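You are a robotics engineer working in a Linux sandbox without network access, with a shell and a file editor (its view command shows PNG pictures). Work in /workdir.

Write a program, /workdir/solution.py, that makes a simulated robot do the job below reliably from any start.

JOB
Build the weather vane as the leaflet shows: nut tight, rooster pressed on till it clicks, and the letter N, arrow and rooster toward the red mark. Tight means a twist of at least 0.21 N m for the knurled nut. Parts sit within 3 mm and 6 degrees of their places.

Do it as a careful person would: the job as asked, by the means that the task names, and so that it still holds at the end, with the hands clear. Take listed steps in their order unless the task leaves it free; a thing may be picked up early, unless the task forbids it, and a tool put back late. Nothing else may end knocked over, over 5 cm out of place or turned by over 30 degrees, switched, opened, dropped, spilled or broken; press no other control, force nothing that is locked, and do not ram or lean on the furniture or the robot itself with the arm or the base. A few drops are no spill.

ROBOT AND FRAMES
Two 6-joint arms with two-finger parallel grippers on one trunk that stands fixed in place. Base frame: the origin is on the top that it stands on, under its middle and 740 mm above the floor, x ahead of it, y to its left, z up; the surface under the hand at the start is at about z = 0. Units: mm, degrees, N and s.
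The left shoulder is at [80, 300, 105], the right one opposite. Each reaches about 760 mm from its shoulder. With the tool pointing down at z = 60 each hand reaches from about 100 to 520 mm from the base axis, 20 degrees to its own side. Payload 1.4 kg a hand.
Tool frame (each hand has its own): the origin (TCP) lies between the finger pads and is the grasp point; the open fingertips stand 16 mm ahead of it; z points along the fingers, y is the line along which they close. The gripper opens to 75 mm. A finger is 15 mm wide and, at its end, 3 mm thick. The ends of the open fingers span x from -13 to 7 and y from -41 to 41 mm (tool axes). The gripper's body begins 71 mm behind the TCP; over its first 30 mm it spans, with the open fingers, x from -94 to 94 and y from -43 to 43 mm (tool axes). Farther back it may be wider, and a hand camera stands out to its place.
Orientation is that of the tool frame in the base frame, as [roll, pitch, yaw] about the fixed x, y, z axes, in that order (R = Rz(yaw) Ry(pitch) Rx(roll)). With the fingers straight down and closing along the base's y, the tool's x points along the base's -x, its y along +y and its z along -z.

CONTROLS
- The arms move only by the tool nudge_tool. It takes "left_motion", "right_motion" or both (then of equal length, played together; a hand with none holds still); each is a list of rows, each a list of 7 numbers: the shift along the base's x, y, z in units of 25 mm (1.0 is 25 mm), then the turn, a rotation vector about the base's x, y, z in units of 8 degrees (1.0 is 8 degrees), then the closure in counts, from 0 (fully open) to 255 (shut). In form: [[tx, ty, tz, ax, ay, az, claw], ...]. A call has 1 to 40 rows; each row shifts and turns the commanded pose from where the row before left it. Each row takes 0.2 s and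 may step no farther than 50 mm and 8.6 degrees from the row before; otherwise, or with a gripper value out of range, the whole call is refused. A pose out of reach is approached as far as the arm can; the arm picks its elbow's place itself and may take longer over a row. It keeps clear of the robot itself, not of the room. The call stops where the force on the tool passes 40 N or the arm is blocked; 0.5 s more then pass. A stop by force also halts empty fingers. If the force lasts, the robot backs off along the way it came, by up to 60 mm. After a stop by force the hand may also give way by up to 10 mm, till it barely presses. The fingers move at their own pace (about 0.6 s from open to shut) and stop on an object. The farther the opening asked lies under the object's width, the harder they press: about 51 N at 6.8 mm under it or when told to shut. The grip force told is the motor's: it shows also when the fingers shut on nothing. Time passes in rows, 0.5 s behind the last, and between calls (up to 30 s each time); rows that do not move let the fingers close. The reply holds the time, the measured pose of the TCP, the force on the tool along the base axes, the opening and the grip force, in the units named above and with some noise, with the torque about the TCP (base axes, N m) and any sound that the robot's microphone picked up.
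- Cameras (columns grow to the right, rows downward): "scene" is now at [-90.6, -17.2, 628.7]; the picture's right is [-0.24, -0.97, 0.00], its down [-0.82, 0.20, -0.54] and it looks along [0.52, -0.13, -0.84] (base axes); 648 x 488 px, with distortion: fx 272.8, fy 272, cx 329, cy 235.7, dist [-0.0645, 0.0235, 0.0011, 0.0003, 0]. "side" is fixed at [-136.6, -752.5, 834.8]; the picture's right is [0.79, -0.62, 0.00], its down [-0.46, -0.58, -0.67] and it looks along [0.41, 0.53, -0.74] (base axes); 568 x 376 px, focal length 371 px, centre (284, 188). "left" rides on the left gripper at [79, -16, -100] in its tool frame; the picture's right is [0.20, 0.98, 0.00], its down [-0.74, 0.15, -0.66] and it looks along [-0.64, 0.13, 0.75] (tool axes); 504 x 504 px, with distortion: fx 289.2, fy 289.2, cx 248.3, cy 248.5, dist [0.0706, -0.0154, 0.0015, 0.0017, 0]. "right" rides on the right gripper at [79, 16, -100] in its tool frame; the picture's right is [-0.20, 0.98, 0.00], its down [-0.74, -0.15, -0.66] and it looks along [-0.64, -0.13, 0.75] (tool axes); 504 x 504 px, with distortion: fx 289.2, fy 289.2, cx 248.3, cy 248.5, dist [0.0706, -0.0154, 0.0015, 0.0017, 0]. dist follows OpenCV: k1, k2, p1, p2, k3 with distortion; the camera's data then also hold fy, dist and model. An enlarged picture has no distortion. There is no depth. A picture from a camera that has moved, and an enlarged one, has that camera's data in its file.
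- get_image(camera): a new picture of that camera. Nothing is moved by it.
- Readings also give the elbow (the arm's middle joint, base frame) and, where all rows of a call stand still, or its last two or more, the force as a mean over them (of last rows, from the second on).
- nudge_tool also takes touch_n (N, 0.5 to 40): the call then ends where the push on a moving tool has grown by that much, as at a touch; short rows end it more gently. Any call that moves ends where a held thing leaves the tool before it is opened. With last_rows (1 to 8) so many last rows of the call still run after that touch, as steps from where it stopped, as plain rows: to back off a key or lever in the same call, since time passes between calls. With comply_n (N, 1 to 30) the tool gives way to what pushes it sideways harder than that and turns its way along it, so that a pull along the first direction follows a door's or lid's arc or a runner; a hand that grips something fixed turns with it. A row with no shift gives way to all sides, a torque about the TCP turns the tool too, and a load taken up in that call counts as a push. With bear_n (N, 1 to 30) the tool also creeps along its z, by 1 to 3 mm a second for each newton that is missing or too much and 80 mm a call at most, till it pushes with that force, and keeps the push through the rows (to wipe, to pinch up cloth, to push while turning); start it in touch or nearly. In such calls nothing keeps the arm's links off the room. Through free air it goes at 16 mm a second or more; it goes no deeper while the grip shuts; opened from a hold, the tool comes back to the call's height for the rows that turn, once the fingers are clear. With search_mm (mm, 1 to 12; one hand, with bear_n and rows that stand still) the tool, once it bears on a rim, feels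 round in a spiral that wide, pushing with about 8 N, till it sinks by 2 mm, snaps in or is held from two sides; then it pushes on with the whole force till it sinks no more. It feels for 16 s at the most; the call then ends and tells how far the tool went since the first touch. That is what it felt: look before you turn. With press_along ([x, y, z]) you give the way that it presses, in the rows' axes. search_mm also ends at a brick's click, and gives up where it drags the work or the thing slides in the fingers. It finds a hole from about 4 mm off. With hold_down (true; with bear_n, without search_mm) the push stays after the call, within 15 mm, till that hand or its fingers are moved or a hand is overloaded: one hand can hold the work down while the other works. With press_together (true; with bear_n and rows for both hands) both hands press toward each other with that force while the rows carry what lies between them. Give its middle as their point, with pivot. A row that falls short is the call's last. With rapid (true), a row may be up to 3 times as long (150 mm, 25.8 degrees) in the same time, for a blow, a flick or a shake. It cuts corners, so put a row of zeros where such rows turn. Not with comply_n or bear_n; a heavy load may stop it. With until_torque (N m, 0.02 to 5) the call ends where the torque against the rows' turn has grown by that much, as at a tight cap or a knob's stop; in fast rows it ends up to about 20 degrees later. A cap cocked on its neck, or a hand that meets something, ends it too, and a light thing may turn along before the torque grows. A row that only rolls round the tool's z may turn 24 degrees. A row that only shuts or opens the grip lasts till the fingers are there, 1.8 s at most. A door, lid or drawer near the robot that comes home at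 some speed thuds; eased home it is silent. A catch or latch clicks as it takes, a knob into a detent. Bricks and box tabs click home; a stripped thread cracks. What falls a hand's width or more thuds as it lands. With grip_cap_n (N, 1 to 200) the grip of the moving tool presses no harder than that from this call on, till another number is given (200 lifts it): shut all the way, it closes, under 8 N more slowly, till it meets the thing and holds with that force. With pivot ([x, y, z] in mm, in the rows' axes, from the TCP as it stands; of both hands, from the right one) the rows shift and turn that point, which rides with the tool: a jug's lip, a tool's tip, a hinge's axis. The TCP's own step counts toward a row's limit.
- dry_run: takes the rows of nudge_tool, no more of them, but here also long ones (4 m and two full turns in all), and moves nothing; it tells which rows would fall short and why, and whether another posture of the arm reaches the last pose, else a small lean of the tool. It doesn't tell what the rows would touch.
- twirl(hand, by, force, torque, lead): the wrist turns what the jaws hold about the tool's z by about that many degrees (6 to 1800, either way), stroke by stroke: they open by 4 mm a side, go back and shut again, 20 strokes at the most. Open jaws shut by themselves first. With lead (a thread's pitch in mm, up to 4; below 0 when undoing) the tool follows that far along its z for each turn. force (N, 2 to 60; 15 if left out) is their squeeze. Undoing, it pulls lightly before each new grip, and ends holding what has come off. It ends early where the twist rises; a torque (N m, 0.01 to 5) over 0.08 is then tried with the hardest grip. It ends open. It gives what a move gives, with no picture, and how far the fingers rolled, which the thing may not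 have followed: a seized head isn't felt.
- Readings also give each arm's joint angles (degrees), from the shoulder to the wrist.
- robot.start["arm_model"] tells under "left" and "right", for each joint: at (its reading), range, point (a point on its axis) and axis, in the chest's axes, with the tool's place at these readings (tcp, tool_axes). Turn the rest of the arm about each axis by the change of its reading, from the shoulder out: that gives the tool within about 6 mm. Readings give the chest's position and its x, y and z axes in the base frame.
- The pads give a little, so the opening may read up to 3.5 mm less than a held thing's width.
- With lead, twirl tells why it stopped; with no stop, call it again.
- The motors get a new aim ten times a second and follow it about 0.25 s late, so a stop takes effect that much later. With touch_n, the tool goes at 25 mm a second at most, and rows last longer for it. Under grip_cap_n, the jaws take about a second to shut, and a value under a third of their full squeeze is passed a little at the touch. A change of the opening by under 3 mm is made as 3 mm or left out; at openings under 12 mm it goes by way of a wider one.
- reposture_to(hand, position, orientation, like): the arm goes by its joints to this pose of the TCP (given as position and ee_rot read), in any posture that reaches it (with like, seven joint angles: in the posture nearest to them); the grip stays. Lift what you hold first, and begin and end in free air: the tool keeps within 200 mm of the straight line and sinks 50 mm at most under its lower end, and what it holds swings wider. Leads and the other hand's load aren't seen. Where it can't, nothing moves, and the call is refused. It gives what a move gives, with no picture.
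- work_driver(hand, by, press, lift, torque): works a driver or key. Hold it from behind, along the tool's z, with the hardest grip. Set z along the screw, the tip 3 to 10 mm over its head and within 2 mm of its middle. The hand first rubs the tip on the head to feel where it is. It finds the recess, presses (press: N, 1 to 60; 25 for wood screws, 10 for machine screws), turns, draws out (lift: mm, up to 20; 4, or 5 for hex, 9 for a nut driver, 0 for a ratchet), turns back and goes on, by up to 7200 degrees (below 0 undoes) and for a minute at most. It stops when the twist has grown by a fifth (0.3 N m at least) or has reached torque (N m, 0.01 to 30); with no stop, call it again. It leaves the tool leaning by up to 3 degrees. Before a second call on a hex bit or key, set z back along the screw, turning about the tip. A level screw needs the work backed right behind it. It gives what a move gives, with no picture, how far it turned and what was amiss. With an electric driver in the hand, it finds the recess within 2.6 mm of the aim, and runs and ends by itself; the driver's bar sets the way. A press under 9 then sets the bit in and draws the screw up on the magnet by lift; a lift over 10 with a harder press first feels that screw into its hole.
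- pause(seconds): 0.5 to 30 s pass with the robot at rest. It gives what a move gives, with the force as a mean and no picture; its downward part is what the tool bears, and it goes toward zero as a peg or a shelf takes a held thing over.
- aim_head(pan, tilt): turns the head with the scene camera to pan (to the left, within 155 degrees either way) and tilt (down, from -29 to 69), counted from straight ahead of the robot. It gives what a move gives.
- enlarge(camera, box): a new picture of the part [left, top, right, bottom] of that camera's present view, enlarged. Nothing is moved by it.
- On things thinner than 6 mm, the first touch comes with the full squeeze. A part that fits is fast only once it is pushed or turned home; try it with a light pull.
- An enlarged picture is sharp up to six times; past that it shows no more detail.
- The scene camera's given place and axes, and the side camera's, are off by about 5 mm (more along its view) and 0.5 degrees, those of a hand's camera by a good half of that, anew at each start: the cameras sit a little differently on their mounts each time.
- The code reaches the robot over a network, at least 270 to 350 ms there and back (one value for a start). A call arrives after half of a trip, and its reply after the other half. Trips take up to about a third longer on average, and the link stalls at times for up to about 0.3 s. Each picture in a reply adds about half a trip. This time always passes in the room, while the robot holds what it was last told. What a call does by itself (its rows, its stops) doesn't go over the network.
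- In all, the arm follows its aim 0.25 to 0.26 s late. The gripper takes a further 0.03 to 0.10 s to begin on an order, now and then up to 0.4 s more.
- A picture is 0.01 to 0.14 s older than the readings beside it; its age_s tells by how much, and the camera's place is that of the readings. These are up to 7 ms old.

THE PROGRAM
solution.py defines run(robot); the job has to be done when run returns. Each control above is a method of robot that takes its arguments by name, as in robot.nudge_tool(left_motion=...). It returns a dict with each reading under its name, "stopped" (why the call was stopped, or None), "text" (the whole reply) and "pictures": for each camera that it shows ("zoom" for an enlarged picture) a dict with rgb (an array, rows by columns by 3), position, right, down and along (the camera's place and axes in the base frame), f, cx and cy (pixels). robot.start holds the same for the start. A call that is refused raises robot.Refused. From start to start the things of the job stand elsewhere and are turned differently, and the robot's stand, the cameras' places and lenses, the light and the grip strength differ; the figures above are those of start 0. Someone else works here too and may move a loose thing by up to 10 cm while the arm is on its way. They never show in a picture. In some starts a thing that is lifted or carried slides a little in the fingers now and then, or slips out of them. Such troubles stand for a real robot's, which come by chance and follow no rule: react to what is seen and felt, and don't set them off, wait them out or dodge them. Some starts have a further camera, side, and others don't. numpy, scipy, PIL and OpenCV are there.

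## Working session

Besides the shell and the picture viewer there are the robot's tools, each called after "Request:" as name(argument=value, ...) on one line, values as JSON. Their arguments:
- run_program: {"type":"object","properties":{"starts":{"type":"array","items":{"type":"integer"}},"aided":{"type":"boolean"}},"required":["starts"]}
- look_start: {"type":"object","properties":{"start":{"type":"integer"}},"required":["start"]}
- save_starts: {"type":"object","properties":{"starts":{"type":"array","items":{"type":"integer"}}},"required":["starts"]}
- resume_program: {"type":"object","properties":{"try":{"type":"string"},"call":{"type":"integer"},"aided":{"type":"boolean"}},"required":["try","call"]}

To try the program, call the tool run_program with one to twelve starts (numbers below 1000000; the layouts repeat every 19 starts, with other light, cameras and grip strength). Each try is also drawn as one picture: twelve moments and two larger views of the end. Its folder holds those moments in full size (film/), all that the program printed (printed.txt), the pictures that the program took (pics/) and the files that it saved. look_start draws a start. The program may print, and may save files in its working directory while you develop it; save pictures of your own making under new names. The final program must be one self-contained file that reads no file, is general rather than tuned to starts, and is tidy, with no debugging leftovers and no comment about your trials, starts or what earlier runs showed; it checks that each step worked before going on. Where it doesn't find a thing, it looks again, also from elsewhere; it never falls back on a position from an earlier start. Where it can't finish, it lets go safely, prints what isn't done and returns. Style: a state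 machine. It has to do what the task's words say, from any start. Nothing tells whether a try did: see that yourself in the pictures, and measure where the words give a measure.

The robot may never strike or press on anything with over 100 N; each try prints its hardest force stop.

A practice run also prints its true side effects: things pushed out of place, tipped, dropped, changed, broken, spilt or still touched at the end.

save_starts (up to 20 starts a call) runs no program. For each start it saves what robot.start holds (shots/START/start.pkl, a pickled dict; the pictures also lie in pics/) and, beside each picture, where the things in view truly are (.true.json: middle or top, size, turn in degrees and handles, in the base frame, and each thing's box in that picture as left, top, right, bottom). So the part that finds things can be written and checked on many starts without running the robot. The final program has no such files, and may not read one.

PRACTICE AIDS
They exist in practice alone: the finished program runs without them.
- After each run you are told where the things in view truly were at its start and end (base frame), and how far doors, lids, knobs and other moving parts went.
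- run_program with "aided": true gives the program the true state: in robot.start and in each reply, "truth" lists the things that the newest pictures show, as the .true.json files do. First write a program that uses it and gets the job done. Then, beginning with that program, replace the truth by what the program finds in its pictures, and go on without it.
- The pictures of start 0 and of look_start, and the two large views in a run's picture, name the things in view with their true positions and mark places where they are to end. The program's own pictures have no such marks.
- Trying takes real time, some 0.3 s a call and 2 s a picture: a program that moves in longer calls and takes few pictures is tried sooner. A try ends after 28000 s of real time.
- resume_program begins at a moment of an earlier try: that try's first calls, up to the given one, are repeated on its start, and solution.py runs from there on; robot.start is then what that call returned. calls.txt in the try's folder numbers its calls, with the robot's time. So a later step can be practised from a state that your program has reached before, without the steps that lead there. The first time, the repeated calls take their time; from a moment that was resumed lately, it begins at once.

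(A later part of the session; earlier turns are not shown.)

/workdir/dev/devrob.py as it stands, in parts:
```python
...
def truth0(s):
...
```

```bash
cd /workdir && cat src/s30_vision.py src/s32_detect.py
```

```text
# ---------------------------------------------------------------- matching shapes to pictures

class View:
    """One picture, free of distortion, with the camera's pose as the robot gives it."""

    def __init__(self, picture):
        self.given = pose(np.array([picture[axis] for axis in ("right", "down", "along")]).T, picture["position"])
        left, _, right = np.linalg.svd(self.given[:3, :3])
        self.given[:3, :3] = left @ right
        self.focal = np.array([picture["f"], picture.get("fy", picture["f"])])
        self.centre = np.array([picture["cx"], picture["cy"]]) - 0.5
        self.rgb = np.ascontiguousarray(picture["rgb"])
        self.size = np.array(self.rgb.shape[1::-1])
        self.valid = np.ones(self.rgb.shape[:2], np.uint8)
        if "dist" in picture:
            matrix = np.r_[np.c_[np.diag(self.focal), self.centre], [(0, 0, 1)]]
            maps = cv2.initUndistortRectifyMap(matrix, np.array(picture["dist"], float), None, matrix,
                                               tuple(self.size), cv2.CV_32FC1)
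            self.rgb = cv2.remap(self.rgb, *maps, cv2.INTER_CUBIC, borderMode=cv2.BORDER_REPLICATE)
            self.valid = cv2.erode(cv2.remap(self.valid, *maps, cv2.INTER_NEAREST), np.ones((7, 7), np.uint8))
        self._slopes = {}

    def slopes(self, blur):
        """Gradients along columns and rows of the three colours, on a scale that favours dark tones."""
        if blur not in self._slopes:
            tone = cv2.GaussianBlur(np.log(self.rgb.astype(np.float32) + 40), (0, 0), blur)
            self._slopes[blur] = [cv2.Sobel(tone, -1, *axis, ksize=3, scale=blur / 8) for axis in ((1, 0), (0, 1))]
        return self._slopes[blur]

    def responses(self, stride):
        """For twelve directions, how much each pixel (of every stride) looks like an edge across that direction."""
        if ("responses", stride) not in self._slopes:
            gx, gy = (slope[::stride, ::stride] for slope in self.slopes(1.0 if stride == 1 else 0.75 * stride))
            xx, xy, yy = dot(gx, gx), dot(gx, gy), dot(gy, gy)
            maps = []
            for c, s in rz(np.arange(12) * 15)[:, :2, 0].astype(np.float32):
                across = np.maximum(c * c * xx + 2 * c * s * xy + s * s * yy, 0)
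                response = np.maximum(np.sqrt(across) - 1.5 * np.sqrt(np.maximum(xx + yy - across, 0)), 0)
                maps.append(response / (response + 0.06))
            self._slopes["responses", stride] = maps
        return self._slopes["responses", stride]

    def project(self, points):
        """Pixels of points given in the camera's frame."""
        return points[..., :2] / points[..., 2:] * self.focal + self.centre

    def ray(self, pixels):
        return np.concatenate([(pixels - self.centre) / self.focal, np.ones(np.shape(pixels)[:-1] + (1,))], -1)

    def shows(self, pixels, border=3):
        inside = ((pixels > border) & (pixels < self.size - 1 - border)).all(-1)
        x, y = np.moveaxis(np.where(inside[..., None], pixels, 0).astype(int), -1, 0)
        return inside & (self.valid[y, x] > 0)


def sample(image, pixels):
    pixels = pixels.astype(np.float32)
    return cv2.remap(image, pixels[..., 0], pixels[..., 1], cv2.INTER_LINEAR)


class Edges:
    """The edges of one shape that a view should show; poses and faces are given in the camera's frame."""

    def __init__(self, view, shape, where, faces, most=500):
        self.view = view
        points, normals, colours, outer = shape.outline_from(inverse(where)[:3, 3])
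        seen = carry(where, points)
        keep = np.flatnonzero(seen[:, 2] > 20)
        keep = keep[view.shows(view.project(seen[keep]))]
        if len(keep) > 2 * most:
            keep = np.random.default_rng(0).choice(keep, 2 * most, replace=False)
        keep = keep[~hidden(np.zeros(3), seen[keep], carry(where, shape.faces))][:most if len(keep) == 2 * most else None]
        count = len(keep)
        keep = keep[~hidden(np.zeros(3), seen[keep], faces)]
        self.unhidden = len(keep) / max(count, 1)
        self.points, self.colours, self.outer = points[keep], colours[keep], outer[keep]
        self.pixels = view.project(seen[keep])
        self.normals = unit((normals[keep] @ where[:3, :3].T)[:, :2] / view.focal)
        self.scale = view.focal[0] / np.median(seen[keep, 2]) if len(keep) else 1.0  # pixels to the mm
        self.dark = self.outer & (self.colours == BLACK)

    def search(self, reach):
        """Finds, along each edge point's normal, where the picture has edges of that direction."""
        blur = 1.0 if reach < 9 else 1.5
        steps = np.arange(-np.ceil(reach) - 1, np.ceil(reach) + 2)
        line = self.pixels[:, None] + self.normals[:, None] * steps[:, None]
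        tangent = self.normals[:, None, ::-1] * (1, -1)
        gx, gy = (sum(sample(slope, line + k * tangent) for k in (-1.5, 0, 1.5)) / 3 for slope in self.view.slopes(blur))
        nx, ny = self.normals.T[:, :, None, None]
        rise = gx * nx + gy * ny
        across, along = norm(rise), norm(gx * ny - gy * nx)
        before, here, after = across[:, :-2], across[:, 1:-1], across[:, 2:]
        peak = (here >= before) & (here > after) & (here > 2 * along[:, 1:-1])
        self.strength = peak * here ** 3 / (here ** 3 + 0.022 ** 3) * (0.5 + here / (here + 0.15))
        self.strength[self.dark[:, None] & (rise[:, 1:-1].sum(-1) < 0)] *= 0.3
        self.offsets = steps[1:-1] + peak * 0.5 * (after - before) / np.maximum(2 * here - before - after, 1e-9)

    def pull(self, where, spread):
        """For the shape at this pose: each point's miss in pixels, its weight, and its slopes for a small motion."""
        seen = carry(where, self.points)
        at = dot(self.view.project(seen) - self.pixels, self.normals)
        misses = self.offsets - at[:, None]
        votes = self.strength * np.exp(-0.5 * (misses / spread) ** 2)
        total = votes.sum(1)
        lateral = self.normals * self.view.focal / seen[:, 2:]
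        slope = np.c_[lateral, -dot(lateral, seen[:, :2]) / seen[:, 2]]
        return (dot(votes, misses) / (total + 1e-12), total / (total + 0.3),
                np.c_[slope, np.cross(seen - where[:3, 3], slope) * DEG])

    def support(self, where):
        """The share of edge points that have an edge of the picture right at them; inner edges count for less."""
        at = dot(self.view.project(carry(where, self.points)) - self.pixels, self.normals)
        close = np.abs(self.offsets - at[:, None]) < max(1.2, 0.4 * self.scale)
        return float(np.average((self.strength * close).max(1) > 0.25, weights=np.where(self.outer, 1, 0.3)))


def best_shift(view, edges, reach):
    """The shift in pixels, up to reach, that lays the edges best on those of the picture, and its score."""
    if len(edges.pixels) < 10:
        return np.zeros(2), 0.0
    stride = int(np.clip(reach / 15, 1, 4))
    span = int(reach / stride) + 1
    bins = np.round(np.arctan2(edges.normals[:, 1], edges.normals[:, 0]) / DEG / 15).astype(int) % 12
    score = np.zeros((2 * span + 1, 2 * span + 1), np.float32)
    for k in np.unique(bins):
        response = np.pad(view.responses(stride)[k], span + 1)
        for x, y in np.round(edges.pixels[bins == k] / stride).astype(int) + 1:
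            score += response[y:y + 2 * span + 1, x:x + 2 * span + 1]
    off = np.linspace(-1, 1, 2 * span + 1) ** 2
    score *= 1 - 0.1 * (off[:, None] + off)
    y, x = np.unravel_index(score.argmax(), score.shape)
    return (np.array([x, y]) - span) * float(stride), float(score.max()) / (len(edges.pixels) + 10)


class Match:
    """A shape laid on a picture's edges, given its expected pose in the camera's frame and that pose's covariance.

    The result is the pose, the share of edges found, and what the picture tells (information and pull) about it.
    """

    def __init__(self, view, shape, expected, covariance, faces, worth=25):
        self.view, self.shape, self.expected, self.covariance, self.faces = view, shape, expected, covariance, faces
        self.worth, self.prior = worth, np.linalg.inv(covariance)
        self.pose, self.found, self.count, self.unhidden = expected, 0.0, 0, 0.0
        edges = Edges(view, shape, expected, faces)
        self.unhidden = edges.unhidden
        if len(edges.points) < 10:
            return
        results = [self.refine(*start) for start in self.starts(edges)]
        _, self.pose, self.found, self.count, self.information, self.pull = max(results, key=lambda result: result[0])

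    def starts(self, edges):
        """Poses to begin from, each with the search distance that it needs."""
        arms = carry(self.expected, edges.points) - self.expected[:3, 3]
        middle = arms.mean(0)
        sight = unit(middle + self.expected[:3, 3])
        across = np.linalg.svd(sight[None])[2][1:]
        motion = np.c_[across, np.cross(middle, across) * DEG]
        spread = motion @ self.covariance @ motion.T
        gain = self.covariance @ motion.T @ np.linalg.inv(spread + 0.1 * np.eye(2))
        rest = self.covariance - gain @ motion @ self.covariance
        depth = np.sqrt(sight @ rest[:3, :3] @ sight)
        size = np.percentile(norm(arms - middle), 90)
        values, axes = np.linalg.eigh(rest[3:, 3:])
        sway = 0 if self.shape.round and abs(axes[:, 2] @ self.expected[:3, 2]) > 0.9 else np.sqrt(values[2]) * DEG * size
        reach = 3 * np.sqrt(np.linalg.eigvalsh(spread)[1])
        zoom = depth * size / norm(self.expected[:3, 3])
        if max(reach, 3 * sway) < 2.5:
            return [(self.expected, 2.5)]
        count = int(min(2.5 * sway / max(2, size / 25), 12))
        trials = []
        for share in np.linspace(-2.5, 2.5, 2 * count + 1) if count else [0]:
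            guess = moved(self.expected, rest[:, 3:] @ axes[:, 2] / np.sqrt(values[2]) * share)
            pixels, score = best_shift(self.view, Edges(self.view, self.shape, guess, self.faces, 200),
                                       min(max(reach, 2) * edges.scale, 200))
            pixel = self.view.project(middle + self.expected[:3, 3])
            step = (self.view.ray(pixel + pixels) - self.view.ray(pixel)) * (middle + self.expected[:3, 3])[2]
            trials.append((score * (1 - 0.01 * share ** 2), moved(guess, gain @ across @ step)))
        trials.sort(key=lambda trial: -trial[0])
        return [(where, float(np.clip(2 + 2 * zoom + min(sway, 1.5), 2.5, 8))) for _, where in trials[:2]]

    def refine(self, where, reach):
        found, total, drive = 0.0, np.zeros((6, 6)), np.zeros(6)
        for reach in (reach, (reach + 1) / 2, 1.2):
            edges = Edges(self.view, self.shape, where, self.faces)
            if len(edges.points) < 10:
                return -1.0, where, 0.0, 0, total, drive
            pixels = float(np.clip(reach * edges.scale, 3, 40))
            edges.search(pixels)
            for share in (0.6, 0.45, 0.45, 0.3, 0.3, 0.2, 0.2):
                miss, weight, slope = edges.pull(where, max(pixels * share, 0.8))
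                weight = weight * min(1, self.worth / (weight.sum() + 1e-9)) / np.hypot(0.4, 0.12 * edges.scale) ** 2
                total, drive = slope.T @ (slope * weight[:, None]), slope.T @ (weight * miss)
                step = np.linalg.solve(total + self.prior, drive + self.prior @ difference(self.expected, where))
                where, drive = moved(where, step), drive - total @ step
            found = edges.support(where)
        off = difference(where, self.expected)
        return found - 0.003 * off @ self.prior @ off, where, found, len(edges.points), total, drive


# ---------------------------------------------------------------- searching a picture by colours

def probes(colour, weight, points, frame=np.eye(4)):
    """Points of a thing that should show a colour or, with a negative weight, should not."""
    points = carry(frame, np.reshape(points, (-1, 3)))
    return np.c_[points, np.full(len(points), colour), np.full(len(points), weight / len(points))]


def circle(radius, z, count=8, start=0):
    return rz(start + np.arange(count) * 360 / count)[..., 0] * radius + z * UP


def grid(xs, ys, zs):
    return np.array(list(itertools.product(*map(np.atleast_1d, (xs, ys, zs)))), float)


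class Pattern:
    """How a thing on the table is known by its colours: one point that must match, the turns to try, more points."""

    def __init__(self, colour, point, turns, spacing, *more):
        self.colour, self.point, self.turns, self.spacing, self.probes = colour, np.array(point), turns, spacing, np.vstack(more)


def round_pattern(colour, radius, z, clear):
    return Pattern(colour, (0, 0, z), [0], 2, probes(colour, 2, circle(0.65 * radius, z)),
                   probes(colour, -1, circle(clear, z, 12)), probes(TABLE, 0.7, circle(clear + 5, z, 12)))


PATTERNS = {
    "base": Pattern(BLACK, (0, 0, 35), range(0, 360, 5), 4, probes(BLACK, 1, circle(27, 19)),
                    probes(RED, 1, [(47, 12, 14), (47, -12, 14), (68, 0, 14)]),
                    probes(WOOD, 2, grid((-76, -55, -25, 0, 25, 55, 76), (-58, 58), 14)),
                    probes(WOOD, -1, np.vstack([grid((-70, 0, 70), (-80, 80), 7), grid((-98, 98), (-50, 0, 50), 7)]))),
    "holder": Pattern(WOOD, (0, 0, 10), range(0, 360, 4), 6, probes(WOOD, 2, grid((-115, -60, 0, 60, 115), (-68, 0, 68), 10)),
                      probes(BRASS, 2, grid((-90, -30, 30, 90), -45, (36, 55))),
                      probes(COPPER, 1, [(-60, 45, 68), (-45, 45, 62), (-28, 45, 85), (-75, 45, 88)]),
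                      probes(WOOD, -2, np.vstack([grid((-140, 140), (-50, 0, 50), 5), grid((-90, -30, 30, 90), -90, 5)]))),
    "can": Pattern(GREEN, (0, 0, 100), range(0, 360, 10), 15, probes(GREEN, 2, grid((-85, 0, 85), 0, (10, 70, 140))),
                   probes(GREEN, 1, grid((-40, 0, 40), (-60, 60), 10)), probes(TABLE, 2, grid((-110, -60, 0, 60, 110), -105, 0)),
                   probes(GREEN, 1, [(-150, 0, 85), (-190, 0, 120), (-230, 0, 165), (20, 0, 285), (130, 0, 150)]),
                   probes(GREEN, -1, [(150, 0, 10), (-150, 0, 10), (-110, 0, 240)])),
    "leaflet": Pattern(WOOD, carry(SHEET, (-150, 212, 0)), range(-180, 0, 2), 5,
                       probes(WOOD, 3, [(-182, 218, 0), (-140, 215, 0), (82, 225, 0), (111, 258, 0), (31, 172, 0), (2, 141, 0),
                                        (102, 58, 0), (142, 58, 0), (102, 32, 0), (142, 32, 0), (-39, 20, 0)], SHEET),
                       probes(WOOD, -3, np.vstack([grid((-100, 30, 70, 180), 45, 0), grid((-195, -110, -40, 45, 125), 240, 0)]), SHEET)),
    "stand": Pattern(WOOD, (0, 0, 10), range(0, 180, 15), 4, probes(WOOD, 2, grid((-27, 0, 27), (-22, 22), 10)),
                     probes(WOOD, -2, circle(56, 5)), probes(COPPER, -1, circle(15, 10)), probes(TABLE, 1, circle(60, 0))),
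    "cross": Pattern(BLACK, (0, 0, 12), range(0, 90, 3), 3, probes(BLACK, 2, circle(85, 9, 4)),
                     probes(BLACK, 1, [circle(r, 4, 4) for r in (30, 50, 65)]),
                     probes(BLACK, -2, [circle(r, 4, 4, 45) for r in (45, 85)])),
    "arrow": Pattern(BLACK, (0, 0, 24), range(0, 360, 3), 3, probes(BLACK, 2, grid((-95, -75, -45, 40, 65, 98, 110), 0, 24)),
                     probes(BLACK, 1, grid((-108, -85, 0), 0, (11, 38))), probes(BLACK, -0.5, grid((75, 125), 0, (8, 41))),
                     probes(BLACK, -2, grid((-100, -45, 45, 70, 125), (-30, 30), 24))),
    "large ball": round_pattern(COPPER, 30, 25, 42), "small ball": round_pattern(COPPER, 20, 16, 27),
    "sleeve": round_pattern(BLACK, 14, 12, 30), "nut": round_pattern(BRASS, 15, 7, 26)}


def colour_maps(view, eye, faces):
    """For each colour, how much each pixel speaks for (1) or against (-1) it; faces that hide the table give 0."""
    def above(value, limit, soft):
        return np.clip((value - limit) / soft, -1, 1)

    known = view.valid.copy()
    corners = carry(inverse(eye), faces)
    for triangle in view.project(corners[corners[..., 2].min(1) > 10]):
        cv2.fillConvexPoly(known, np.clip(triangle, -9999, 9999).astype(np.int32), 0)
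    spots = carry(inverse(eye), grid(np.arange(50, 600, 10), np.arange(-600, 500, 10), 0))
    spots = view.project(spots[spots[:, 2] > 20])
    x, y = spots[view.shows(spots)].astype(int).T
    table = view.rgb[y, x][known[y, x] > 0]
    table = table if len(table) > 50 else view.rgb.reshape(-1, 3)
    bright = table[table.sum(1, dtype=int) >= np.percentile(table.sum(1, dtype=int), 30)]
    if (bright.max(1) < 250).mean() > 0.05:
        bright = bright[bright.max(1) < 250]
    tone = np.log((cv2.GaussianBlur(view.rgb.astype(np.float32), (0, 0), 0.6) + 8) / (np.median(bright, 0) + 8))
    light, red, yellow = tone.mean(-1), tone[..., 0] - tone[..., 1], tone[..., 1] - tone[..., 2]
    maps = np.zeros((TABLE + 1,) + known.shape, np.float32)
    maps[BLACK] = np.minimum(above(-light, 0.6, 0.25), above(-np.abs(red), -0.2, 0.08))
    maps[COPPER] = np.minimum(above(red, 0.23, 0.08), above(yellow, 0.15, 0.1))
    maps[BRASS] = np.minimum(above(yellow - np.maximum(red, 0), 0.2, 0.08), above(red, -0.2, 0.05))
    maps[WOOD] = np.minimum(above(red + yellow, 0.18, 0.1), above(red, 0.03, 0.05))
    maps[RED] = above(red - yellow, 0.28, 0.1)
    maps[GREEN] = np.minimum(above(-red, 0.25, 0.1), above(-light, 0.2, 0.2))
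    maps[TABLE] = np.minimum(above(light, -0.5, 0.2), above(-np.hypot(red, yellow), -0.2, 0.06))
    return maps * known


def candidates(view, eye, maps, pattern, count=3):
    """The best places for a pattern on the table, as (score, pose); a full match scores 1."""
    def read(points, colours):
        seen = carry(inverse(eye), points)
        pixels = view.project(seen)
        inside = view.shows(pixels, 1) & (seen[..., 2] > 20)
        x, y = np.moveaxis(np.where(inside[..., None], pixels + 0.5, 0).astype(int), -1, 0)
        return maps[colours, y, x] * inside

    xs, ys = np.meshgrid(np.arange(-100, 950, pattern.spacing), np.arange(-950, 950, pattern.spacing))
    spots = np.c_[xs.ravel(), ys.ravel(), np.full(xs.size, pattern.point[2])]
    spots = spots[read(spots, pattern.colour) > 0.1]
    if not len(spots):
        return []
    weights = pattern.probes[:, 4] / np.abs(pattern.probes[:, 4]).sum()
    scores = np.array([read(spots[:, None] + (pattern.probes[:, :3] - pattern.point) @ rz(turn).T,
                            pattern.probes[:, 3].astype(int)) @ weights for turn in pattern.turns])
    found = []
    while len(found) < count and scores.max() > 0.25:
        best = np.argwhere(scores > scores.max() - 1e-3)
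        turn, spot = best[len(best) // 2]
        rot = rz(pattern.turns[turn])
        found.append((float(scores[turn, spot]), pose(rot, spots[spot] - rot @ pattern.point)))
        scores[:, norm(spots - spots[spot]) < 35] = 0
    return found
```

```bash
cd /workdir && cat src/s35_belief.py src/s40_plan.py; cat dev/lib.py dev/devrob.py
```

```text
# ---------------------------------------------------------------- what is believed about the robot and the things

class Belief:
    """Jointly Gaussian knowledge of named groups of six numbers (mm and degrees)."""

    def __init__(self):
        self.mean, self.covariance, self.places, self.used = np.zeros(0), np.zeros((0, 0)), {}, set()

    def __getitem__(self, name):
        self.used.add(name)
        return self.mean[self.places[name]]

    def fade(self, name, share, spread):
        """Keeps only a share of what is known about a group; the rest is drawn anew with this spread."""
        if name not in self.places:
            self.places[name] = slice(len(self.mean), len(self.mean) + 6)
            self.mean, self.covariance = np.pad(self.mean, (0, 6)), np.pad(self.covariance, (0, 6))
        place = self.places[name]
        self.mean[place] *= share
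        self.covariance[place] *= share
        self.covariance[:, place] *= share
        self.loosen(name, np.multiply(spread, np.sqrt(1 - share ** 2)))

    def loosen(self, name, spread):
        self.covariance[self.places[name], self.places[name]] += np.diag(np.square(spread, dtype=float))

    def slopes(self, function):
        """The pose that the function gives, and how it changes with each number."""
        self.used = set()
        value, slopes = function(), np.zeros((6, len(self.mean)))
        for k in [k for name in self.used for k in range(len(self.mean))[self.places[name]]]:
            self.mean[k] += 1e-3
            other = function()
            self.mean[k] -= 1e-3
            spin = other[:3, :3] @ value[:3, :3].T
            slopes[:, k] = np.r_[other[:3, 3] - value[:3, 3], spin[[2, 0, 1], [1, 2, 0]] / DEG] * 1e3
        return value, slopes

    def expect(self, function):
        value, slopes = self.slopes(function)
        return value, slopes @ self.covariance @ slopes.T

    def redefine(self, name, slopes):
        """The group now stands for the deviation of another quantity, which has these slopes."""
        change = np.eye(len(self.mean))
        change[self.places[name]] = slopes
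        self.covariance = change @ self.covariance @ change.T
        self.mean[self.places[name]] = 0

    def learn(self, function, seen, information, pull=np.zeros(6), noise=np.zeros((6, 6))):
        """Takes in that the function's pose was seen at this pose, with this information and remaining pull."""
        before = self.mean.copy()
        for _ in range(4):
            value, slopes = self.slopes(function)
            off = difference(value, seen) + slopes @ (before - self.mean)
            link = self.covariance @ slopes.T
            gain = link @ np.linalg.inv(np.eye(6) + information @ (slopes @ link + noise))
            step = before + gain @ (pull - information @ off) - self.mean
            self.mean += step
            if np.abs(step).max() < 0.7:
                break
        self.covariance -= gain @ information @ link.T
        self.covariance = (self.covariance + self.covariance.T) / 2


ON_TABLE = np.array([8, 8, 0.2, 0.15, 0.15, 4])


class Thing:
    """A thing whose pose is believed relative to its parent: the table (None), another thing or an arm."""

    def __init__(self, belief, name):
        self.belief, self.name, self.shape = belief, name, SHAPES[name]
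        self.parent = self.anchor = None

    def put(self, parent, anchor, spread):
        self.parent, self.anchor = parent, anchor
        self.belief.fade(self.name, 0, spread)

    def relative(self):
        return self.anchor @ twist(self.belief[self.name])

    def pose(self):
        return self.parent.pose() @ self.relative() if self.parent else self.relative()

    def pass_to(self, parent):
        """Changes the parent and keeps what is known."""
        def relative():
            return inverse(parent.pose()) @ self.pose() if parent else self.pose()

        anchor = relative()
        self.belief.redefine(self.name, self.belief.slopes(lambda: inverse(anchor) @ relative())[1])
        self.parent, self.anchor = parent, anchor

    def solids(self):
        where = self.pose()
        return [solid.at(where) for solid in self.shape.solids]


class Arm:
    """An arm's readings, and the errors that lie between them and where its tool and camera truly are."""
    DRIFT = (1.2, 1.2, 1.2, 0.25, 0.25, 0.25)

    def __init__(self, belief, hand, reply):
        self.belief, self.hand, self.claw = belief, hand, 0
        self.update(reply)
        self.mount = inverse(self.read) @ View(reply["pictures"][hand]).given
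        self.looked = self.joints
        for name, spread in (("joints", (1.5, 1.5, 1.5, 2, 2.5, 2.5)), ("foot", (2, 2, 2, 0.5, 0.5, 0.5)),
                             ("flange", (2.5, 2.5, 4, 0.3, 0.3, 0.3)), ("mount", (2.7, 2.7, 2.7, 0.6, 0.6, 0.6)),
                             ("drift", self.DRIFT)):
            belief.fade((hand, name), 0, spread)

    def update(self, reply):
        roll, pitch, yaw = reply[self.hand + "_ee_rot"]
        self.set_read(pose(rz(yaw) @ ry(pitch) @ rx(roll), reply[self.hand + "_position"]))
        self.gap = reply[self.hand + "_finger_gap"]
        self.force = np.array(reply.get(self.hand + "_mean force") or reply[self.hand + "_contact_force"], float)
        self.torque = np.array(reply[self.hand + "_torque"], float)

    def set_read(self, read):
        self.read, self.joints = read, backward(self.hand, read, stretch=True)

    def memory(self, joints):
        """How much of the error found at the last look still holds at these joint angles."""
        return np.exp(-(norm(joints - self.looked) / 45) ** 2)

    def refresh(self):
        """Before a look: the error that no model explains has changed with the posture."""
        if norm(self.joints - self.looked) > 0.3:
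            self.belief.fade((self.hand, "drift"), 0.98 * self.memory(self.joints), self.DRIFT)
            self.looked = self.joints

    def _ends(self, joints):
        foot = shift(*SHOULDER[self.hand])
        return (foot @ twist(self.belief[self.hand, "foot"]) @ inverse(foot),
                twist(self.belief[self.hand, "flange"] + self.belief[self.hand, "drift"] * self.memory(joints)))

    def pose(self):
        foot, flange = self._ends(self.joints)
        return foot @ forward(self.hand, self.joints + self.belief[self.hand, "joints"]) @ flange

    def eye(self):
        """The camera's pose in the tool frame."""
        return self.mount @ twist(self.belief[self.hand, "mount"])

    def joints_for(self, where):
        """The joint readings at which the tool truly has this pose."""
        joints = self.looked
        for _ in range(2):
            foot, flange = self._ends(joints)
            joints = backward(self.hand, inverse(foot) @ where @ inverse(flange), stretch=True) - self.belief[self.hand, "joints"]
        return joints

    def true_joints(self):
        return backward(self.hand, self.pose(), stretch=True)

    def faces(self):
        frames = [pose(rot, at) for at, rot in links(self.hand, self.true_joints())]
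        return np.vstack([carry(frame, faces) for frame, faces in zip(frames, (*ARM_FACES, hand_faces(self.hand, self.gap)))])


# ---------------------------------------------------------------- clearance and paths

def _rod(a, b, radius, count):
    return [(*p, radius) for p in np.linspace(a, b, count)]


def _finger_balls():
    """Balls (x, y beyond the pad, z, radius) that fill one finger."""
    balls = []
    for z, far, thick in ((13, -10, 4), (6, -13, 5), (-2, -17, 7), (-11, -22, 10), (-22, -30, 14), (-35, -42, 19),
                          (-48, -58, 24), (-60, -94, 24)):
        r = thick / 2
        balls += _rod((9 - r, r, z), (far + r, r, z), r, int(np.ceil((9 - far) / max(thick * 0.8, 5))))
    return np.array(balls)


FINGER_BALLS = _finger_balls()
BODY_BALLS = np.array([(x, y, -84, 15) for x in np.linspace(-80, -8, 5) for y in np.linspace(-30, 30, 4)]
                      + _rod((-44, 0, -115), (-44, 0, -170), 33, 4) + [(-85, 0, -110, 20)])
ARM_BALLS = (np.array(_rod((0, 0, 60), (0, 0, 264), 44, 6)),
             np.array(_rod((-45, 0, 30), (-60, 0, 245), 40, 7)),
             np.array([(0, 0, -30, 38), (45, 0, -74, 36), (70, 0, -74, 30)]))


def hand_balls(hand, gap):
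    camera = np.array([79, 16 * SIDE[hand], -101])
    fingers = [(FINGER_BALLS + (0, gap / 2, 0, 0)) * (1, side, 1, 1) for side in (1, -1)]
    return np.vstack(fingers + [BODY_BALLS, _rod((-5, 0, -135), camera, 7, 9), [(*camera, 18)]])


def place_balls(at, rot, balls):
    """Balls given in a frame (or in many frames at once) in the outer frame."""
    centres = balls[:, :3] @ np.swapaxes(rot, -1, -2) + at[..., None, :]
    return np.concatenate([centres, np.broadcast_to(balls[:, 3:], centres.shape[:-1] + (1,))], -1)


STAND = [post(130, 0, 25), post(60, 0, 600, -10), block(120, 120, 540, 720, -90)] + [
    solid for x, y, _ in SHOULDER.values() for solid in (post(100, 0, 145, x + 5, y), block(80, 205, 0, 8, x, y))]


class Space:
    """The room as one arm meets it, with what its hand holds."""

    def __init__(self, hand, gap, solids, other_joints, load=np.zeros((0, 4))):
        self.hand, self.solids = hand, list(solids) + STAND
        self.tool = np.vstack([hand_balls(hand, gap), load])
        other = HANDS[hand == "right"]
        self.other = np.zeros((0, 4))
        if other_joints is not None:
            coarse = np.array([(-44, 0, -85, 72), (-44, 0, -150, 40), (-15, 0, -25, 58), (70, 0, -104, 32), (25, 0, -120, 22)])
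            self.other = np.vstack([place_balls(*link, balls)
                                    for link, balls in zip(links(other, other_joints), (*ARM_BALLS, coarse))])

    def clearance(self, joints):
        """The least distance to anything, for each set of joint angles."""
        upper, fore, wrist, tool = (place_balls(*link, balls) for link, balls in
                                    zip(links(self.hand, np.atleast_2d(joints)), (*ARM_BALLS, self.tool)))
        balls = np.concatenate([upper[:, 2:], fore, wrist, tool], 1)
        centres, radii = balls[..., :3], balls[..., 3]
        least = centres[..., 2] - radii
        low, high = centres.min((0, 1)), centres.max((0, 1))
        for solid in self.solids:
            middle = solid.frame[:3, 3]
            if norm(middle - np.clip(middle, low, high)) < norm(solid.half) + 100:
                least = np.minimum(least, solid.distance(centres) - radii)
        least = least.min(1)
        for mine, theirs, spare in ((balls, self.other[None], 10), (tool, upper, 0)):
            if theirs.shape[1]:
                squares = (dot(mine[..., :3], mine[..., :3])[:, :, None] + dot(theirs[..., :3], theirs[..., :3])[:, None]
                           - 2 * mine[..., :3] @ np.swapaxes(theirs[..., :3], 1, 2))
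                apart = np.sqrt(np.maximum(squares, 0)) - mine[:, :, None, 3] - theirs[:, None, :, 3]
                least = np.minimum(least, apart.min((1, 2)) - spare)
        return least

    def route(self, start, goal, margin=22.0):
        """Joint-space waypoints from start to goal that keep the margin, except where the ends lie closer."""
        ends = np.minimum(self.clearance([start, goal]) - 1, margin)

        def free(a, b):
            way = np.linspace(a, b, int(np.abs(b - a).max() / 2) + 2)
            need = np.minimum(*(end + 0.6 * np.abs(way - q).max(1) for end, q in zip(ends, (start, goal))))
            need = np.minimum(need, margin)
            return all((self.clearance(way[k::4]) >= need[k::4]).all() for k in (2, 0, 1, 3) if len(way) > k)

        if free(start, goal):
            return [goal]
        random = np.random.default_rng(0)
        low = np.maximum(LIMITS[self.hand][:, 0] + 3, np.minimum(start, goal) - 50)
        high = np.minimum(LIMITS[self.hand][:, 1] - 3, np.maximum(start, goal) + 50)
        low[2] = max(low[2], 30)
        trees = [[start]], [[goal]]
        for turn in range(1500):
            mine, theirs = trees[turn % 2], trees[1 - turn % 2]
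            aim = random.uniform(low, high)
            branch = min(mine, key=lambda way: norm(way[-1] - aim))
            new = branch[-1] + (aim - branch[-1]) * min(1, random.uniform(10, 45) / norm(aim - branch[-1]))
            if not free(branch[-1], new):
                continue
            mine.append(branch + [new])
            meeting = min(theirs, key=lambda way: norm(way[-1] - new))
            if free(new, meeting[-1]):
                way = (mine[-1] + meeting[::-1])[::1 if turn % 2 == 0 else -1]
                short = [0]
                while short[-1] < len(way) - 1:
                    short.append(next(k for k in range(len(way) - 1, short[-1], -1)
                                      if k == short[-1] + 1 or free(way[short[-1]], way[k])))
                return [way[k] for k in short[1:]]
        return None


import glob,os
for _f in sorted(glob.glob('/workdir/src/s*.py')):
    exec(compile(open(_f).read(),_f,'exec'),globals())
np.set_printoptions(precision=2,suppress=True,linewidth=200)
from lib import *
import pickle,json
class Dev:
    """Exploration helper (uses truth)."""
    def __init__(s,robot):
        s.r=robot;s.last=robot.start;s.claw={'left':0,'right':0};s.log=[];s.truth={};s.note(robot.start)
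        s.cam=dict(robot.start.get('pictures',{}));s.extra=[];s.load={h:np.zeros((0,4)) for h in HANDS};s.skip=set()
        s.mount={h:inverse(s.pose(h))@campose(s.cam[h]) for h in HANDS if h in s.cam}
    def note(s,r):
        for t in r.get('truth') or []: s.truth[t['name']]=t
        if 'left_position' in r: s.last=r
        return r
    def pose(s,h):
        a=s.last[h+'_ee_rot'];return pose(rz(a[2])@ry(a[1])@rx(a[0]),s.last[h+'_position'])
    def q(s,h): return backward(h,s.pose(h))
    def solids(s):
        o=list(s.extra)
        for n,t in s.truth.items():
            if n in s.skip: continue
            F=pose(rz(t['yaw']),t['centre'])
            if 'leaflet' in n: o.append(Solid(F@pose(rx(-36)),420,20,330))
            elif 'can' in n: o+=[Solid(F@shift(x=70),260,150,302),Solid(F,459,40,302)]
            else: o.append(Solid(F,*t['size']))
        return o
    def space(s,h):
        return Space(h,s.last[h+'_finger_gap'],s.solids(),s.q(HANDS[h=='right']),s.load[h])
    def rows(s,h,Ms,**kw):
        cur=s.pose(h);rows=[]
        for M in Ms:
            d=difference(M,cur);rows.append([float(x) for x in np.r_[d[:3]/25,d[3:]/8]]+[s.claw[h]]);cur=M
        for i in range(0,len(rows),40):
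            s.note(s.r.nudge_tool(**{h+'_motion':rows[i:i+40]},**kw))
            if s.last['stopped']: print('STOP',s.last['stopped']);break
        return s.last
    def line(s,h,M,mm=25,deg=6,**kw):
        c=s.pose(h);d=difference(M,c)
        n=int(max(1,np.ceil(norm(d[:3])/mm),np.ceil(norm(d[3:])/deg)))
        return s.rows(h,[moved(c,d*k/n) for k in range(1,n+1)],**kw)
    def go(s,h,M,margin=25):
        g=backward(h,M) if M.ndim==2 else M
        way=s.space(h).route(s.q(h),g,margin)
        if way is None: print('no route');return None
        Ms=[];a=s.q(h)
        for b in way:
            n=1
            while 1:
                P=[forward(h,x) for x in np.linspace(a,b,n+1)];d=np.array([difference(A,B) for A,B in zip(P[1:],P)])
                if norm(d[:,:3]).max()<40 and norm(d[:,3:]).max()<7.5: break
                n+=1
            Ms+=P[1:];a=b
        return s.rows(h,Ms)
    def grip(s,h,c,n=1,**kw):
        s.claw[h]=c;return s.note(s.r.nudge_tool(**{h+'_motion':[[0,0,0,0,0,0,c]]*n},**kw))
    def state(s): return {k:v for k,v in s.last.items() if k not in('pictures','text','truth')}
    def img(s,name,tag=''):
        r=s.note(s.r.get_image(camera=name));s.cam[name]=r['pictures'][name];s.log.append((tag,name,s.cam[name],s.state(),dict(s.truth)));return s.cam[name]
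    def curcam(s,name):
        c=dict(s.cam[name])
        if name in HANDS:
            M=s.pose(name)@s.mount[name];c.update(position=M[:3,3],right=M[:3,0],down=M[:3,1],along=M[:3,2])
        return c
    def zoom(s,name,P,size,tag=''):
        c=s.curcam(name);u=proj(c,P)[0];H,W=c['rgb'].shape[:2]
        w=min(W,max(W/6,size*c['f']/((np.array(P)-c['position'])@c['along'])));h=w*H/W
        x=min(max(u[0]-w/2,0),W-w);y=min(max(u[1]-h/2,0),H-h)
        r=s.note(s.r.enlarge(camera=name,box=[float(v) for v in (x,y,x+w,y+h)]));s.log.append((tag,name,r['pictures']['zoom'],s.state(),dict(s.truth)));return r['pictures']['zoom']
    def lookpose(s,h,P,dist,yaw,tilt,px=(0,-0.35)):
        M=tool_pose((0,0,0),yaw,tilt);C=M@s.mount[h]
        M[:3,3]=np.array(P,float)-C[:3,3]-C[:3,:3]@unit([px[0],px[1],1])*dist;return M
    def ok(s,h,M,c=25):
        q=backward(h,M);return joint_room(h,q)>3 and s.space(h).clearance(q)[0]>c
    def save(s): pickle.dump(s.log,open('log.pkl','wb'))
    def show(s,tag,h):
        r=s.last;print(tag,'t',r['t'],r[h+'_position'],r[h+'_ee_rot'],'F',r[h+'_contact_force'],'M',r[h+'_torque'],'gap',r[h+'_finger_gap'],r[h+'_finger_force'],r['stopped'])
def campose(c): return pose(np.array([c['right'],c['down'],c['along']]).T,c['position'])
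def proj(c,P):
    P=np.atleast_2d(P)-np.array(c['position']);z=P@np.array(c['along']);x=P@np.array(c['right'])/z;y=P@np.array(c['down'])/z
    if 'dist' in c:
        k1,k2,p1,p2,k3=c['dist'];r2=x*x+y*y;g=1+k1*r2+k2*r2**2+k3*r2**3
        x,y=x*g+2*p1*x*y+p2*(r2+2*x*x),y*g+p1*(r2+2*y*y)+2*p2*x*y
    return np.c_[c['f']*x+c['cx'],c.get('fy',c['f'])*y+c['cy']]
TN={'vane mast':'mast','spacer sleeve':'sleeve','large copper ball':'large ball','compass cross':'cross','north letter':'N','east letter':'E','south letter':'S','west letter':'W','small copper ball':'small ball','vane arrow':'arrow','knurled nut':'nut','copper rooster':'rooster','arrow stand':'stand','letter holder':'holder','weather vane leaflet':'leaflet','porch watering can':'can'}
def truth0(s):
    import glob
    T={}
    for f in glob.glob(f'/workdir/shots/{s%19}/pics/*.true.json'):
        d=json.load(open(f))
        for t in d['things']:
            if t['name'] in TN: T[TN[t['name']]]=t
    return T
```

View /workdir/start0/pics/000_scene.png

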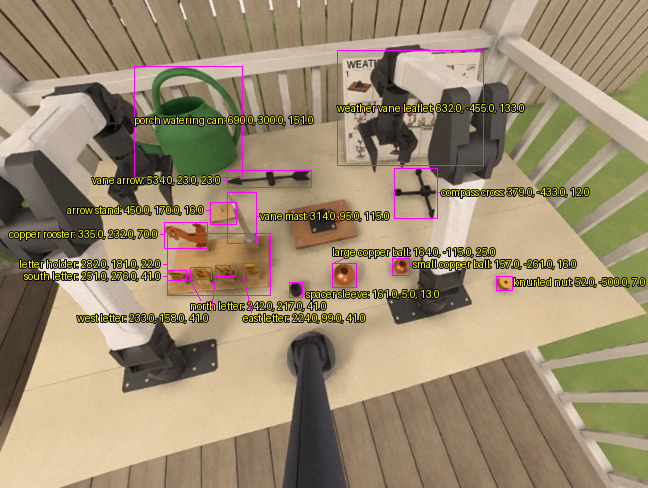

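View /workdir/start0/pics/000_side.png

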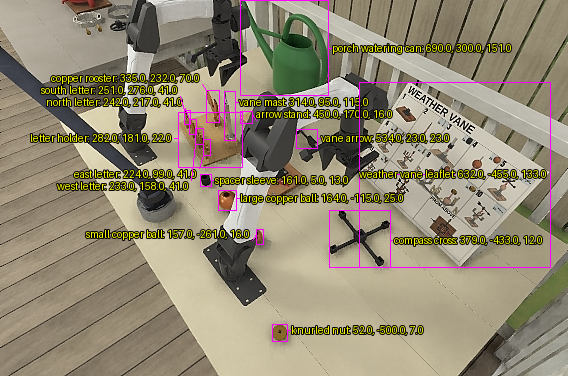

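```bash
cd /workdir && ls v runs runs/006_start15 && cat dev/t7.py solution.py && python3 - <<'E'
import sys;sys.path.insert(0,'dev')
from devrob import *
for s in range(19):
    T=truth0(s)
    print(s,' '.join('%s(%d,%d,%d)'%(n[:5],t['centre'][0],t['centre'][1],t['yaw']) for n,t in T.items() if n in('holder','cross','sleeve','large ball','small ball','nut','arrow','can','leaflet','stand')))
import json
d=json.load(open('shots/0/pics/000_scene.true.json')) if os.path.exists('shots/0/pics/000_scene.true.json') else None
print(glob.glob('shots/0/pics/*'))
for t in d['things']: print(t)
E
```

```text
runs:
002_start7
003_start7
004_start7
005_start10
005_start15
006_start15

runs/006_start15:
calls.txt
film
film.png
log.pkl
pics
printed.txt
solution.py

v:
a.png
b.png
c.png
scenes0.png
scenes12.png
scenes6.png
exec(open('t6.py').read().split("for run in")[0])
for run,h in (('005_start10','left'),('005_start15','left'),('005_start10','right')):
    O=[o for o in obs if o[1]==run and o[2]==h]
    B=O[0][4];Q=[];WW=[]
    for W,_,_,st,_,f,G in O:
        Hr=readpose(st,h);mount=inverse(Hr)@G;Q.append(backward(h,Hr));WW.append(W)
    Q=np.array(Q);DQ=np.diff(Q,axis=0,prepend=Q[:1]);G=np.array([grav(h,q) for q in Q])
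    def one(x,q,W):
        W=W.copy();W[:3,3]*=1+x[3]*0.01
        return difference(moved(forward(h,q+x[10:16]),x[16:22])@mount@twist(x[4:10])@W,moved(B,np.r_[x[0],x[1],0,0,0,x[2]]))
    def res(x,mode):
        r=[one(x,q+x[22:28]*np.tanh(g/0.03)*('g' in mode)+x[28:34]*np.sign(d)*('b' in mode),W)*[2,2,2,6,6,6] for q,W,g,d in zip(Q,WW,G,DQ)]
        return np.r_[np.ravel(r),x[:3]/[5,5,.5],x[3]/.5,x[4:10]/[5,5,5,.4,.4,.4],x[10:16]/2,x[16:22]/[3,3,3,1,1,1],x[22:]/.5]
    for mode in ('gb','g',''):
        s=least_squares(res,np.zeros(34),args=(mode,),max_nfev=4);r=s.fun[:6*len(Q)].reshape(-1,6)/[2,2,2,6,6,6];print(run,h,mode,r.std(0),s.x[22:])
    if run=='005_start10' and h=='left':
      for q,W,g,d,rr,o in zip(Q,WW,G,DQ,r,O):
        J=np.array([(one(s.x,q+e*.01,W)-rr)/.01 for e in np.eye(6)]).T
        print(-np.linalg.solve(J,rr),np.sign(d).astype(int),g[3:],'cam',W[:3,:3]@B[:3,:3].T@rr[:3],round(o[5],2))
import sys;sys.path.insert(0,'/workdir/dev')
from devrob import *
def run(robot):
    d=Dev(robot)
    d.extra=[block(170,210,0,16,398,3),post(60,0,58,398,3)]
    home={h:np.array([-SIDE[h]*35,-25,100,70,0,0.]) for h in HANDS}
    for h in HANDS: d.go(h,home[h])
    rng=np.random.default_rng(1)
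    def views(h,name,off,size,n,dist=(170,230),tag=None,want=None):
        t=d.truth[name];F=pose(rz(t['yaw']),t['centre']);P=carry(F,off);c=[]
        for k in range(1500):
            M=d.lookpose(h,P,rng.uniform(*dist),rng.uniform(-180,180),rng.uniform(-50,60),(0,-0.35))
            v=F[:3,:3].T@unit((M@d.mount[h])[:3,3]-P)
            if v[2]>0.05 and d.ok(h,M,25): c.append((M,v))
            if len(c)>80: break
        out=[]
        for w in want or [(0,1,0.1),(0,0,1),(1,1,1),(1,0,0.3)][:n]:
            k=int(np.argmax([np.abs(v)@unit(w) for M,v in c]));out.append(c.pop(k))
        for M,v in out:
            if d.go(h,M,25) is not None: d.zoom(h,P,size,tag or name)
    views('right','spacer sleeve',(0,0,0),70,3)
    views('right','small copper ball',(0,0,0),80,3)
    views('right','large copper ball',(0,0,0),100,3)
    views('right','compass cross',(0,0,0),250,3,(230,280))
    views('right','compass cross',(0,0,0),70,3,tag='hub')
    views('right','compass cross',(-85,0,0),70,3,tag='end')
    views('right','knurled nut',(0,0,0),70,3)
    d.go('right',home['right'])
    for n in ('north','east','south','west'): views('left',n+' letter',(0,0,5),90,0,want=[(0,1,0.2),(0.3,1,1)])
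    views('left','copper rooster',(0,0,0),160,3,(200,260))
    views('left','vane mast',(0,0,80),90,3,tag='masttop')
    views('left','vane mast',(0,0,-70),90,2,tag='mastfoot')
    views('left','vane arrow',(0,0,0),320,3,(260,320))
    views('left','vane arrow',(0,0,0),80,3,tag='arrowhub')
    views('left','letter holder',(0,0,0),330,3,(280,340))
    d.save()
0 sleev(161,5,146) large(164,-115,89) cross(379,-433,-101) small(157,-261,141) arrow(534,23,82) nut(52,-500,145) stand(450,170,-90) holde(282,181,-99) leafl(632,-455,-96) can(690,300,-85)
1 sleev(454,-526,82) large(286,-545,-94) cross(388,-345,13) small(175,-184,-115) arrow(174,195,-77) nut(165,-302,-73) stand(450,120,-90) holde(322,106,-89) leafl(634,-453,-93) can(690,250,-85)
2 sleev(550,65,-175) large(116,-426,173) cross(353,-260,-10) small(537,-60,86) arrow(548,236,-122) nut(455,-481,153) holde(324,307,-100) stand(527,189,-105) leafl(667,-368,-92) can(740,400,-85)
3 sleev(210,-169,-178) large(688,-493,-100) cross(571,-286,120) small(304,-348,-85) arrow(457,29,-145) nut(393,-574,8) can(382,382,-40) stand(304,120,-45) holde(189,49,-41) leafl(828,-169,-38)
4 sleev(220,-764,177) large(260,-405,5) cross(370,-603,11) small(107,-512,-86) arrow(508,-182,-115) nut(330,-807,-126) stand(441,-51,-78) holde(230,-98,-57) can(740,100,-85) leafl(718,-591,-86)
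5 sleev(227,-223,-88) large(186,-587,31) cross(360,-498,100) small(275,-680,-79) arrow(535,59,-91) nut(43,-445,-15) stand(450,20,-90) leafl(668,-461,-86) holde(298,24,-98) can(690,150,-85)
6 sleev(181,-587,-16) large(127,-672,161) cross(345,-443,166) small(274,-151,102) arrow(584,95,-81) nut(262,-287,178) holde(261,93,-73) stand(500,70,-90) leafl(629,-530,-100) can(740,200,-85)
7 sleev(247,175,52) large(140,139,-111) cross(361,-42,-90) small(241,97,46) arrow(490,387,-80) nut(191,-235,118) holde(239,459,-101) leafl(606,-110,-93) stand(424,503,-71)
8 sleev(389,-513,-149) large(171,-436,154) cross(452,-281,-39) small(154,-322,61) arrow(315,12,-176) nut(253,-275,-66) holde(313,186,-84) stand(500,170,-90) leafl(698,-452,-90) can(740,300,-85)
9 sleev(275,-77,-78) large(307,-560,-151) cross(288,-260,33) small(461,-396,-63) arrow(491,136,109) nut(261,-434,-79) holde(304,130,-77) leafl(670,-293,-104) stand(543,85,-71) can(740,300,-85)
10 sleev(239,-69,88) large(498,-200,162) cross(292,-429,-57) small(540,-286,-19) arrow(517,5,65) nut(386,-255,118) holde(341,154,-86) stand(500,170,-90) leafl(718,-416,-88) can(740,300,-85)
11 sleev(271,-612,-115) large(171,-98,140) cross(426,-312,-7) small(86,-610,69) arrow(518,-20,-72) nut(141,-405,32) holde(275,162,-105) leafl(663,-424,-89) stand(465,25,-68) can(690,250,-85)
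12 sleev(167,19,-162) large(257,-216,-55) cross(469,-113,-16) small(228,-450,43) arrow(273,109,-171) nut(376,-351,106) holde(307,333,-71) stand(500,320,-90) leafl(698,-220,-90) can(740,450,-85)
13 sleev(307,-465,-149) large(433,-286,-65) cross(183,-98,-19) small(251,-287,75) arrow(506,-12,103) nut(399,-424,-104) holde(331,198,-81) stand(500,170,-90) leafl(669,-374,-85) can(740,300,-85)
14 sleev(192,-322,118) large(246,-30,71) cross(475,-335,-13) small(93,-85,-118) arrow(517,82,-148) nut(320,-363,169) holde(317,313,-98) stand(523,218,-110) leafl(705,-299,-88) can(740,400,-85)
15 sleev(343,101,-144) large(242,-236,110) cross(428,-298,137) small(268,-25,-177) arrow(567,174,-66) nut(133,-211,-100) holde(329,310,-72) stand(519,223,-85) leafl(699,-235,-91) can(740,400,-85)
16 sleev(305,-415,-43) large(120,-147,143) cross(420,-196,99) small(260,-157,95) arrow(567,275,101) nut(423,-382,37) holde(308,282,-93) stand(543,198,-97) leafl(679,-288,-90) can(740,400,-85)
17 sleev(533,-64,166) large(199,-526,113) cross(447,-284,86) small(361,-468,-70) arrow(532,167,-92) nut(430,-422,24) holde(306,192,-100) stand(498,96,-70) leafl(697,-420,-95) can(740,300,-85)
18 sleev(529,-118,-41) large(282,-243,118) cross(457,-420,110) small(137,-525,-39) arrow(588,49,-96) nut(98,-460,101) holde(269,97,-117) stand(500,70,-90) leafl(707,-441,-92) can(740,200,-85)
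['shots/0/pics/000_scene.png', 'shots/0/pics/000_left.json', 'shots/0/pics/000_left.png', 'shots/0/pics/000_side.true.json', 'shots/0/pics/000_scene.json', 'shots/0/pics/000_scene.true.json', 'shots/0/pics/000_right.true.json', 'shots/0/pics/000_right.png', 'shots/0/pics/000_left.true.json', 'shots/0/pics/000_side.json', 'shots/0/pics/000_right.json', 'shots/0/pics/000_side.png']
{'name': 'vane mast', 'centre': [314.0, 95.0, 115.0], 'size': [28.0, 28.0, 208.0], 'yaw': -99.0, 'tilt': 0, 'foot_top_z': [11.0, 219.0], 'box': [227, 192, 256, 243]}
{'name': 'spacer sleeve', 'centre': [161.0, 5.0, 13.0], 'size': [28.0, 28.0, 25.0], 'yaw': 146.0, 'tilt': 0, 'foot_top_z': [0.0, 25.0], 'box': [289, 282, 302, 297]}
{'name': 'large copper ball', 'centre': [164.0, -115.0, 25.0], 'size': [56.0, 56.0, 50.0], 'yaw': 89.0, 'tilt': 0, 'foot_top_z': [0.0, 50.0], 'box': [332, 263, 356, 287]}
{'name': 'compass cross', 'centre': [379.0, -433.0, 12.0], 'size': [188.0, 188.0, 24.0], 'yaw': -101.0, 'tilt': 0, 'foot_top_z': [0.0, 24.0], 'box': [394, 168, 437, 218]}
{'name': 'north letter', 'centre': [242.0, 217.0, 41.0], 'size': [30.0, 7.0, 56.0], 'yaw': -99.0, 'tilt': 0, 'foot_top_z': [13.0, 69.0], 'box': [190, 267, 211, 279]}
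{'name': 'east letter', 'centre': [224.0, 99.0, 41.0], 'size': [30.0, 7.0, 56.0], 'yaw': -99.0, 'tilt': 0, 'foot_top_z': [13.0, 69.0], 'box': [243, 263, 259, 275]}
{'name': 'south letter', 'centre': [251.0, 276.0, 41.0], 'size': [30.0, 7.0, 56.0], 'yaw': -99.0, 'tilt': 0, 'foot_top_z': [13.0, 69.0], 'box': [167, 270, 186, 280]}
{'name': 'west letter', 'centre': [233.0, 158.0, 41.0], 'size': [40.0, 7.0, 56.0], 'yaw': -99.0, 'tilt': 0, 'foot_top_z': [13.0, 69.0], 'box': [215, 265, 235, 276]}
{'name': 'small copper ball', 'centre': [157.0, -261.0, 16.0], 'size': [40.0, 40.0, 32.0], 'yaw': 141.0, 'tilt': 0, 'foot_top_z': [0.0, 32.0], 'box': [392, 258, 409, 275]}
{'name': 'vane arrow', 'centre': [534.0, 23.0, 23.0], 'size': [257.0, 22.0, 46.0], 'yaw': 82.0, 'tilt': 0, 'foot_top_z': [0.0, 46.0], 'box': [227, 170, 311, 187]}
{'name': 'knurled nut', 'centre': [52.0, -500.0, 7.0], 'size': [31.0, 31.0, 14.0], 'yaw': 145.0, 'tilt': 0, 'foot_top_z': [0.0, 14.0], 'box': [496, 276, 512, 290]}
{'name': 'copper rooster', 'centre': [335.0, 232.0, 70.0], 'size': [102.0, 8.0, 112.0], 'yaw': -99.0, 'tilt': 0, 'foot_top_z': [14.0, 126.0], 'box': [164, 222, 207, 248]}
{'name': 'arrow stand', 'centre': [450.0, 170.0, 16.0], 'size': [70.0, 60.0, 32.0], 'yaw': -90.0, 'tilt': 0, 'foot_top_z': [0.0, 32.0], 'box': [210, 202, 236, 224]}
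{'name': 'letter holder', 'centre': [282.0, 181.0, 22.0], 'size': [250.0, 150.0, 43.0], 'yaw': -99.0, 'tilt': 0, 'foot_top_z': [0.0, 43.0], 'box': [167, 233, 270, 295]}
{'name': 'weather vane leaflet', 'centre': [632.0, -455.0, 133.0], 'size': [420.0, 193.0, 265.0], 'yaw': -96.0, 'tilt': 0, 'foot_top_z': [0.0, 265.0], 'box': [337, 50, 483, 165]}
{'name': 'porch watering can', 'centre': [690.0, 300.0, 151.0], 'size': [459.0, 148.0, 302.0], 'yaw': -85.0, 'tilt': 0, 'foot_top_z': [0.0, 302.0], 'handles': [[699.0, 200.0, 289.0]], 'box': [134, 66, 242, 177]}
```

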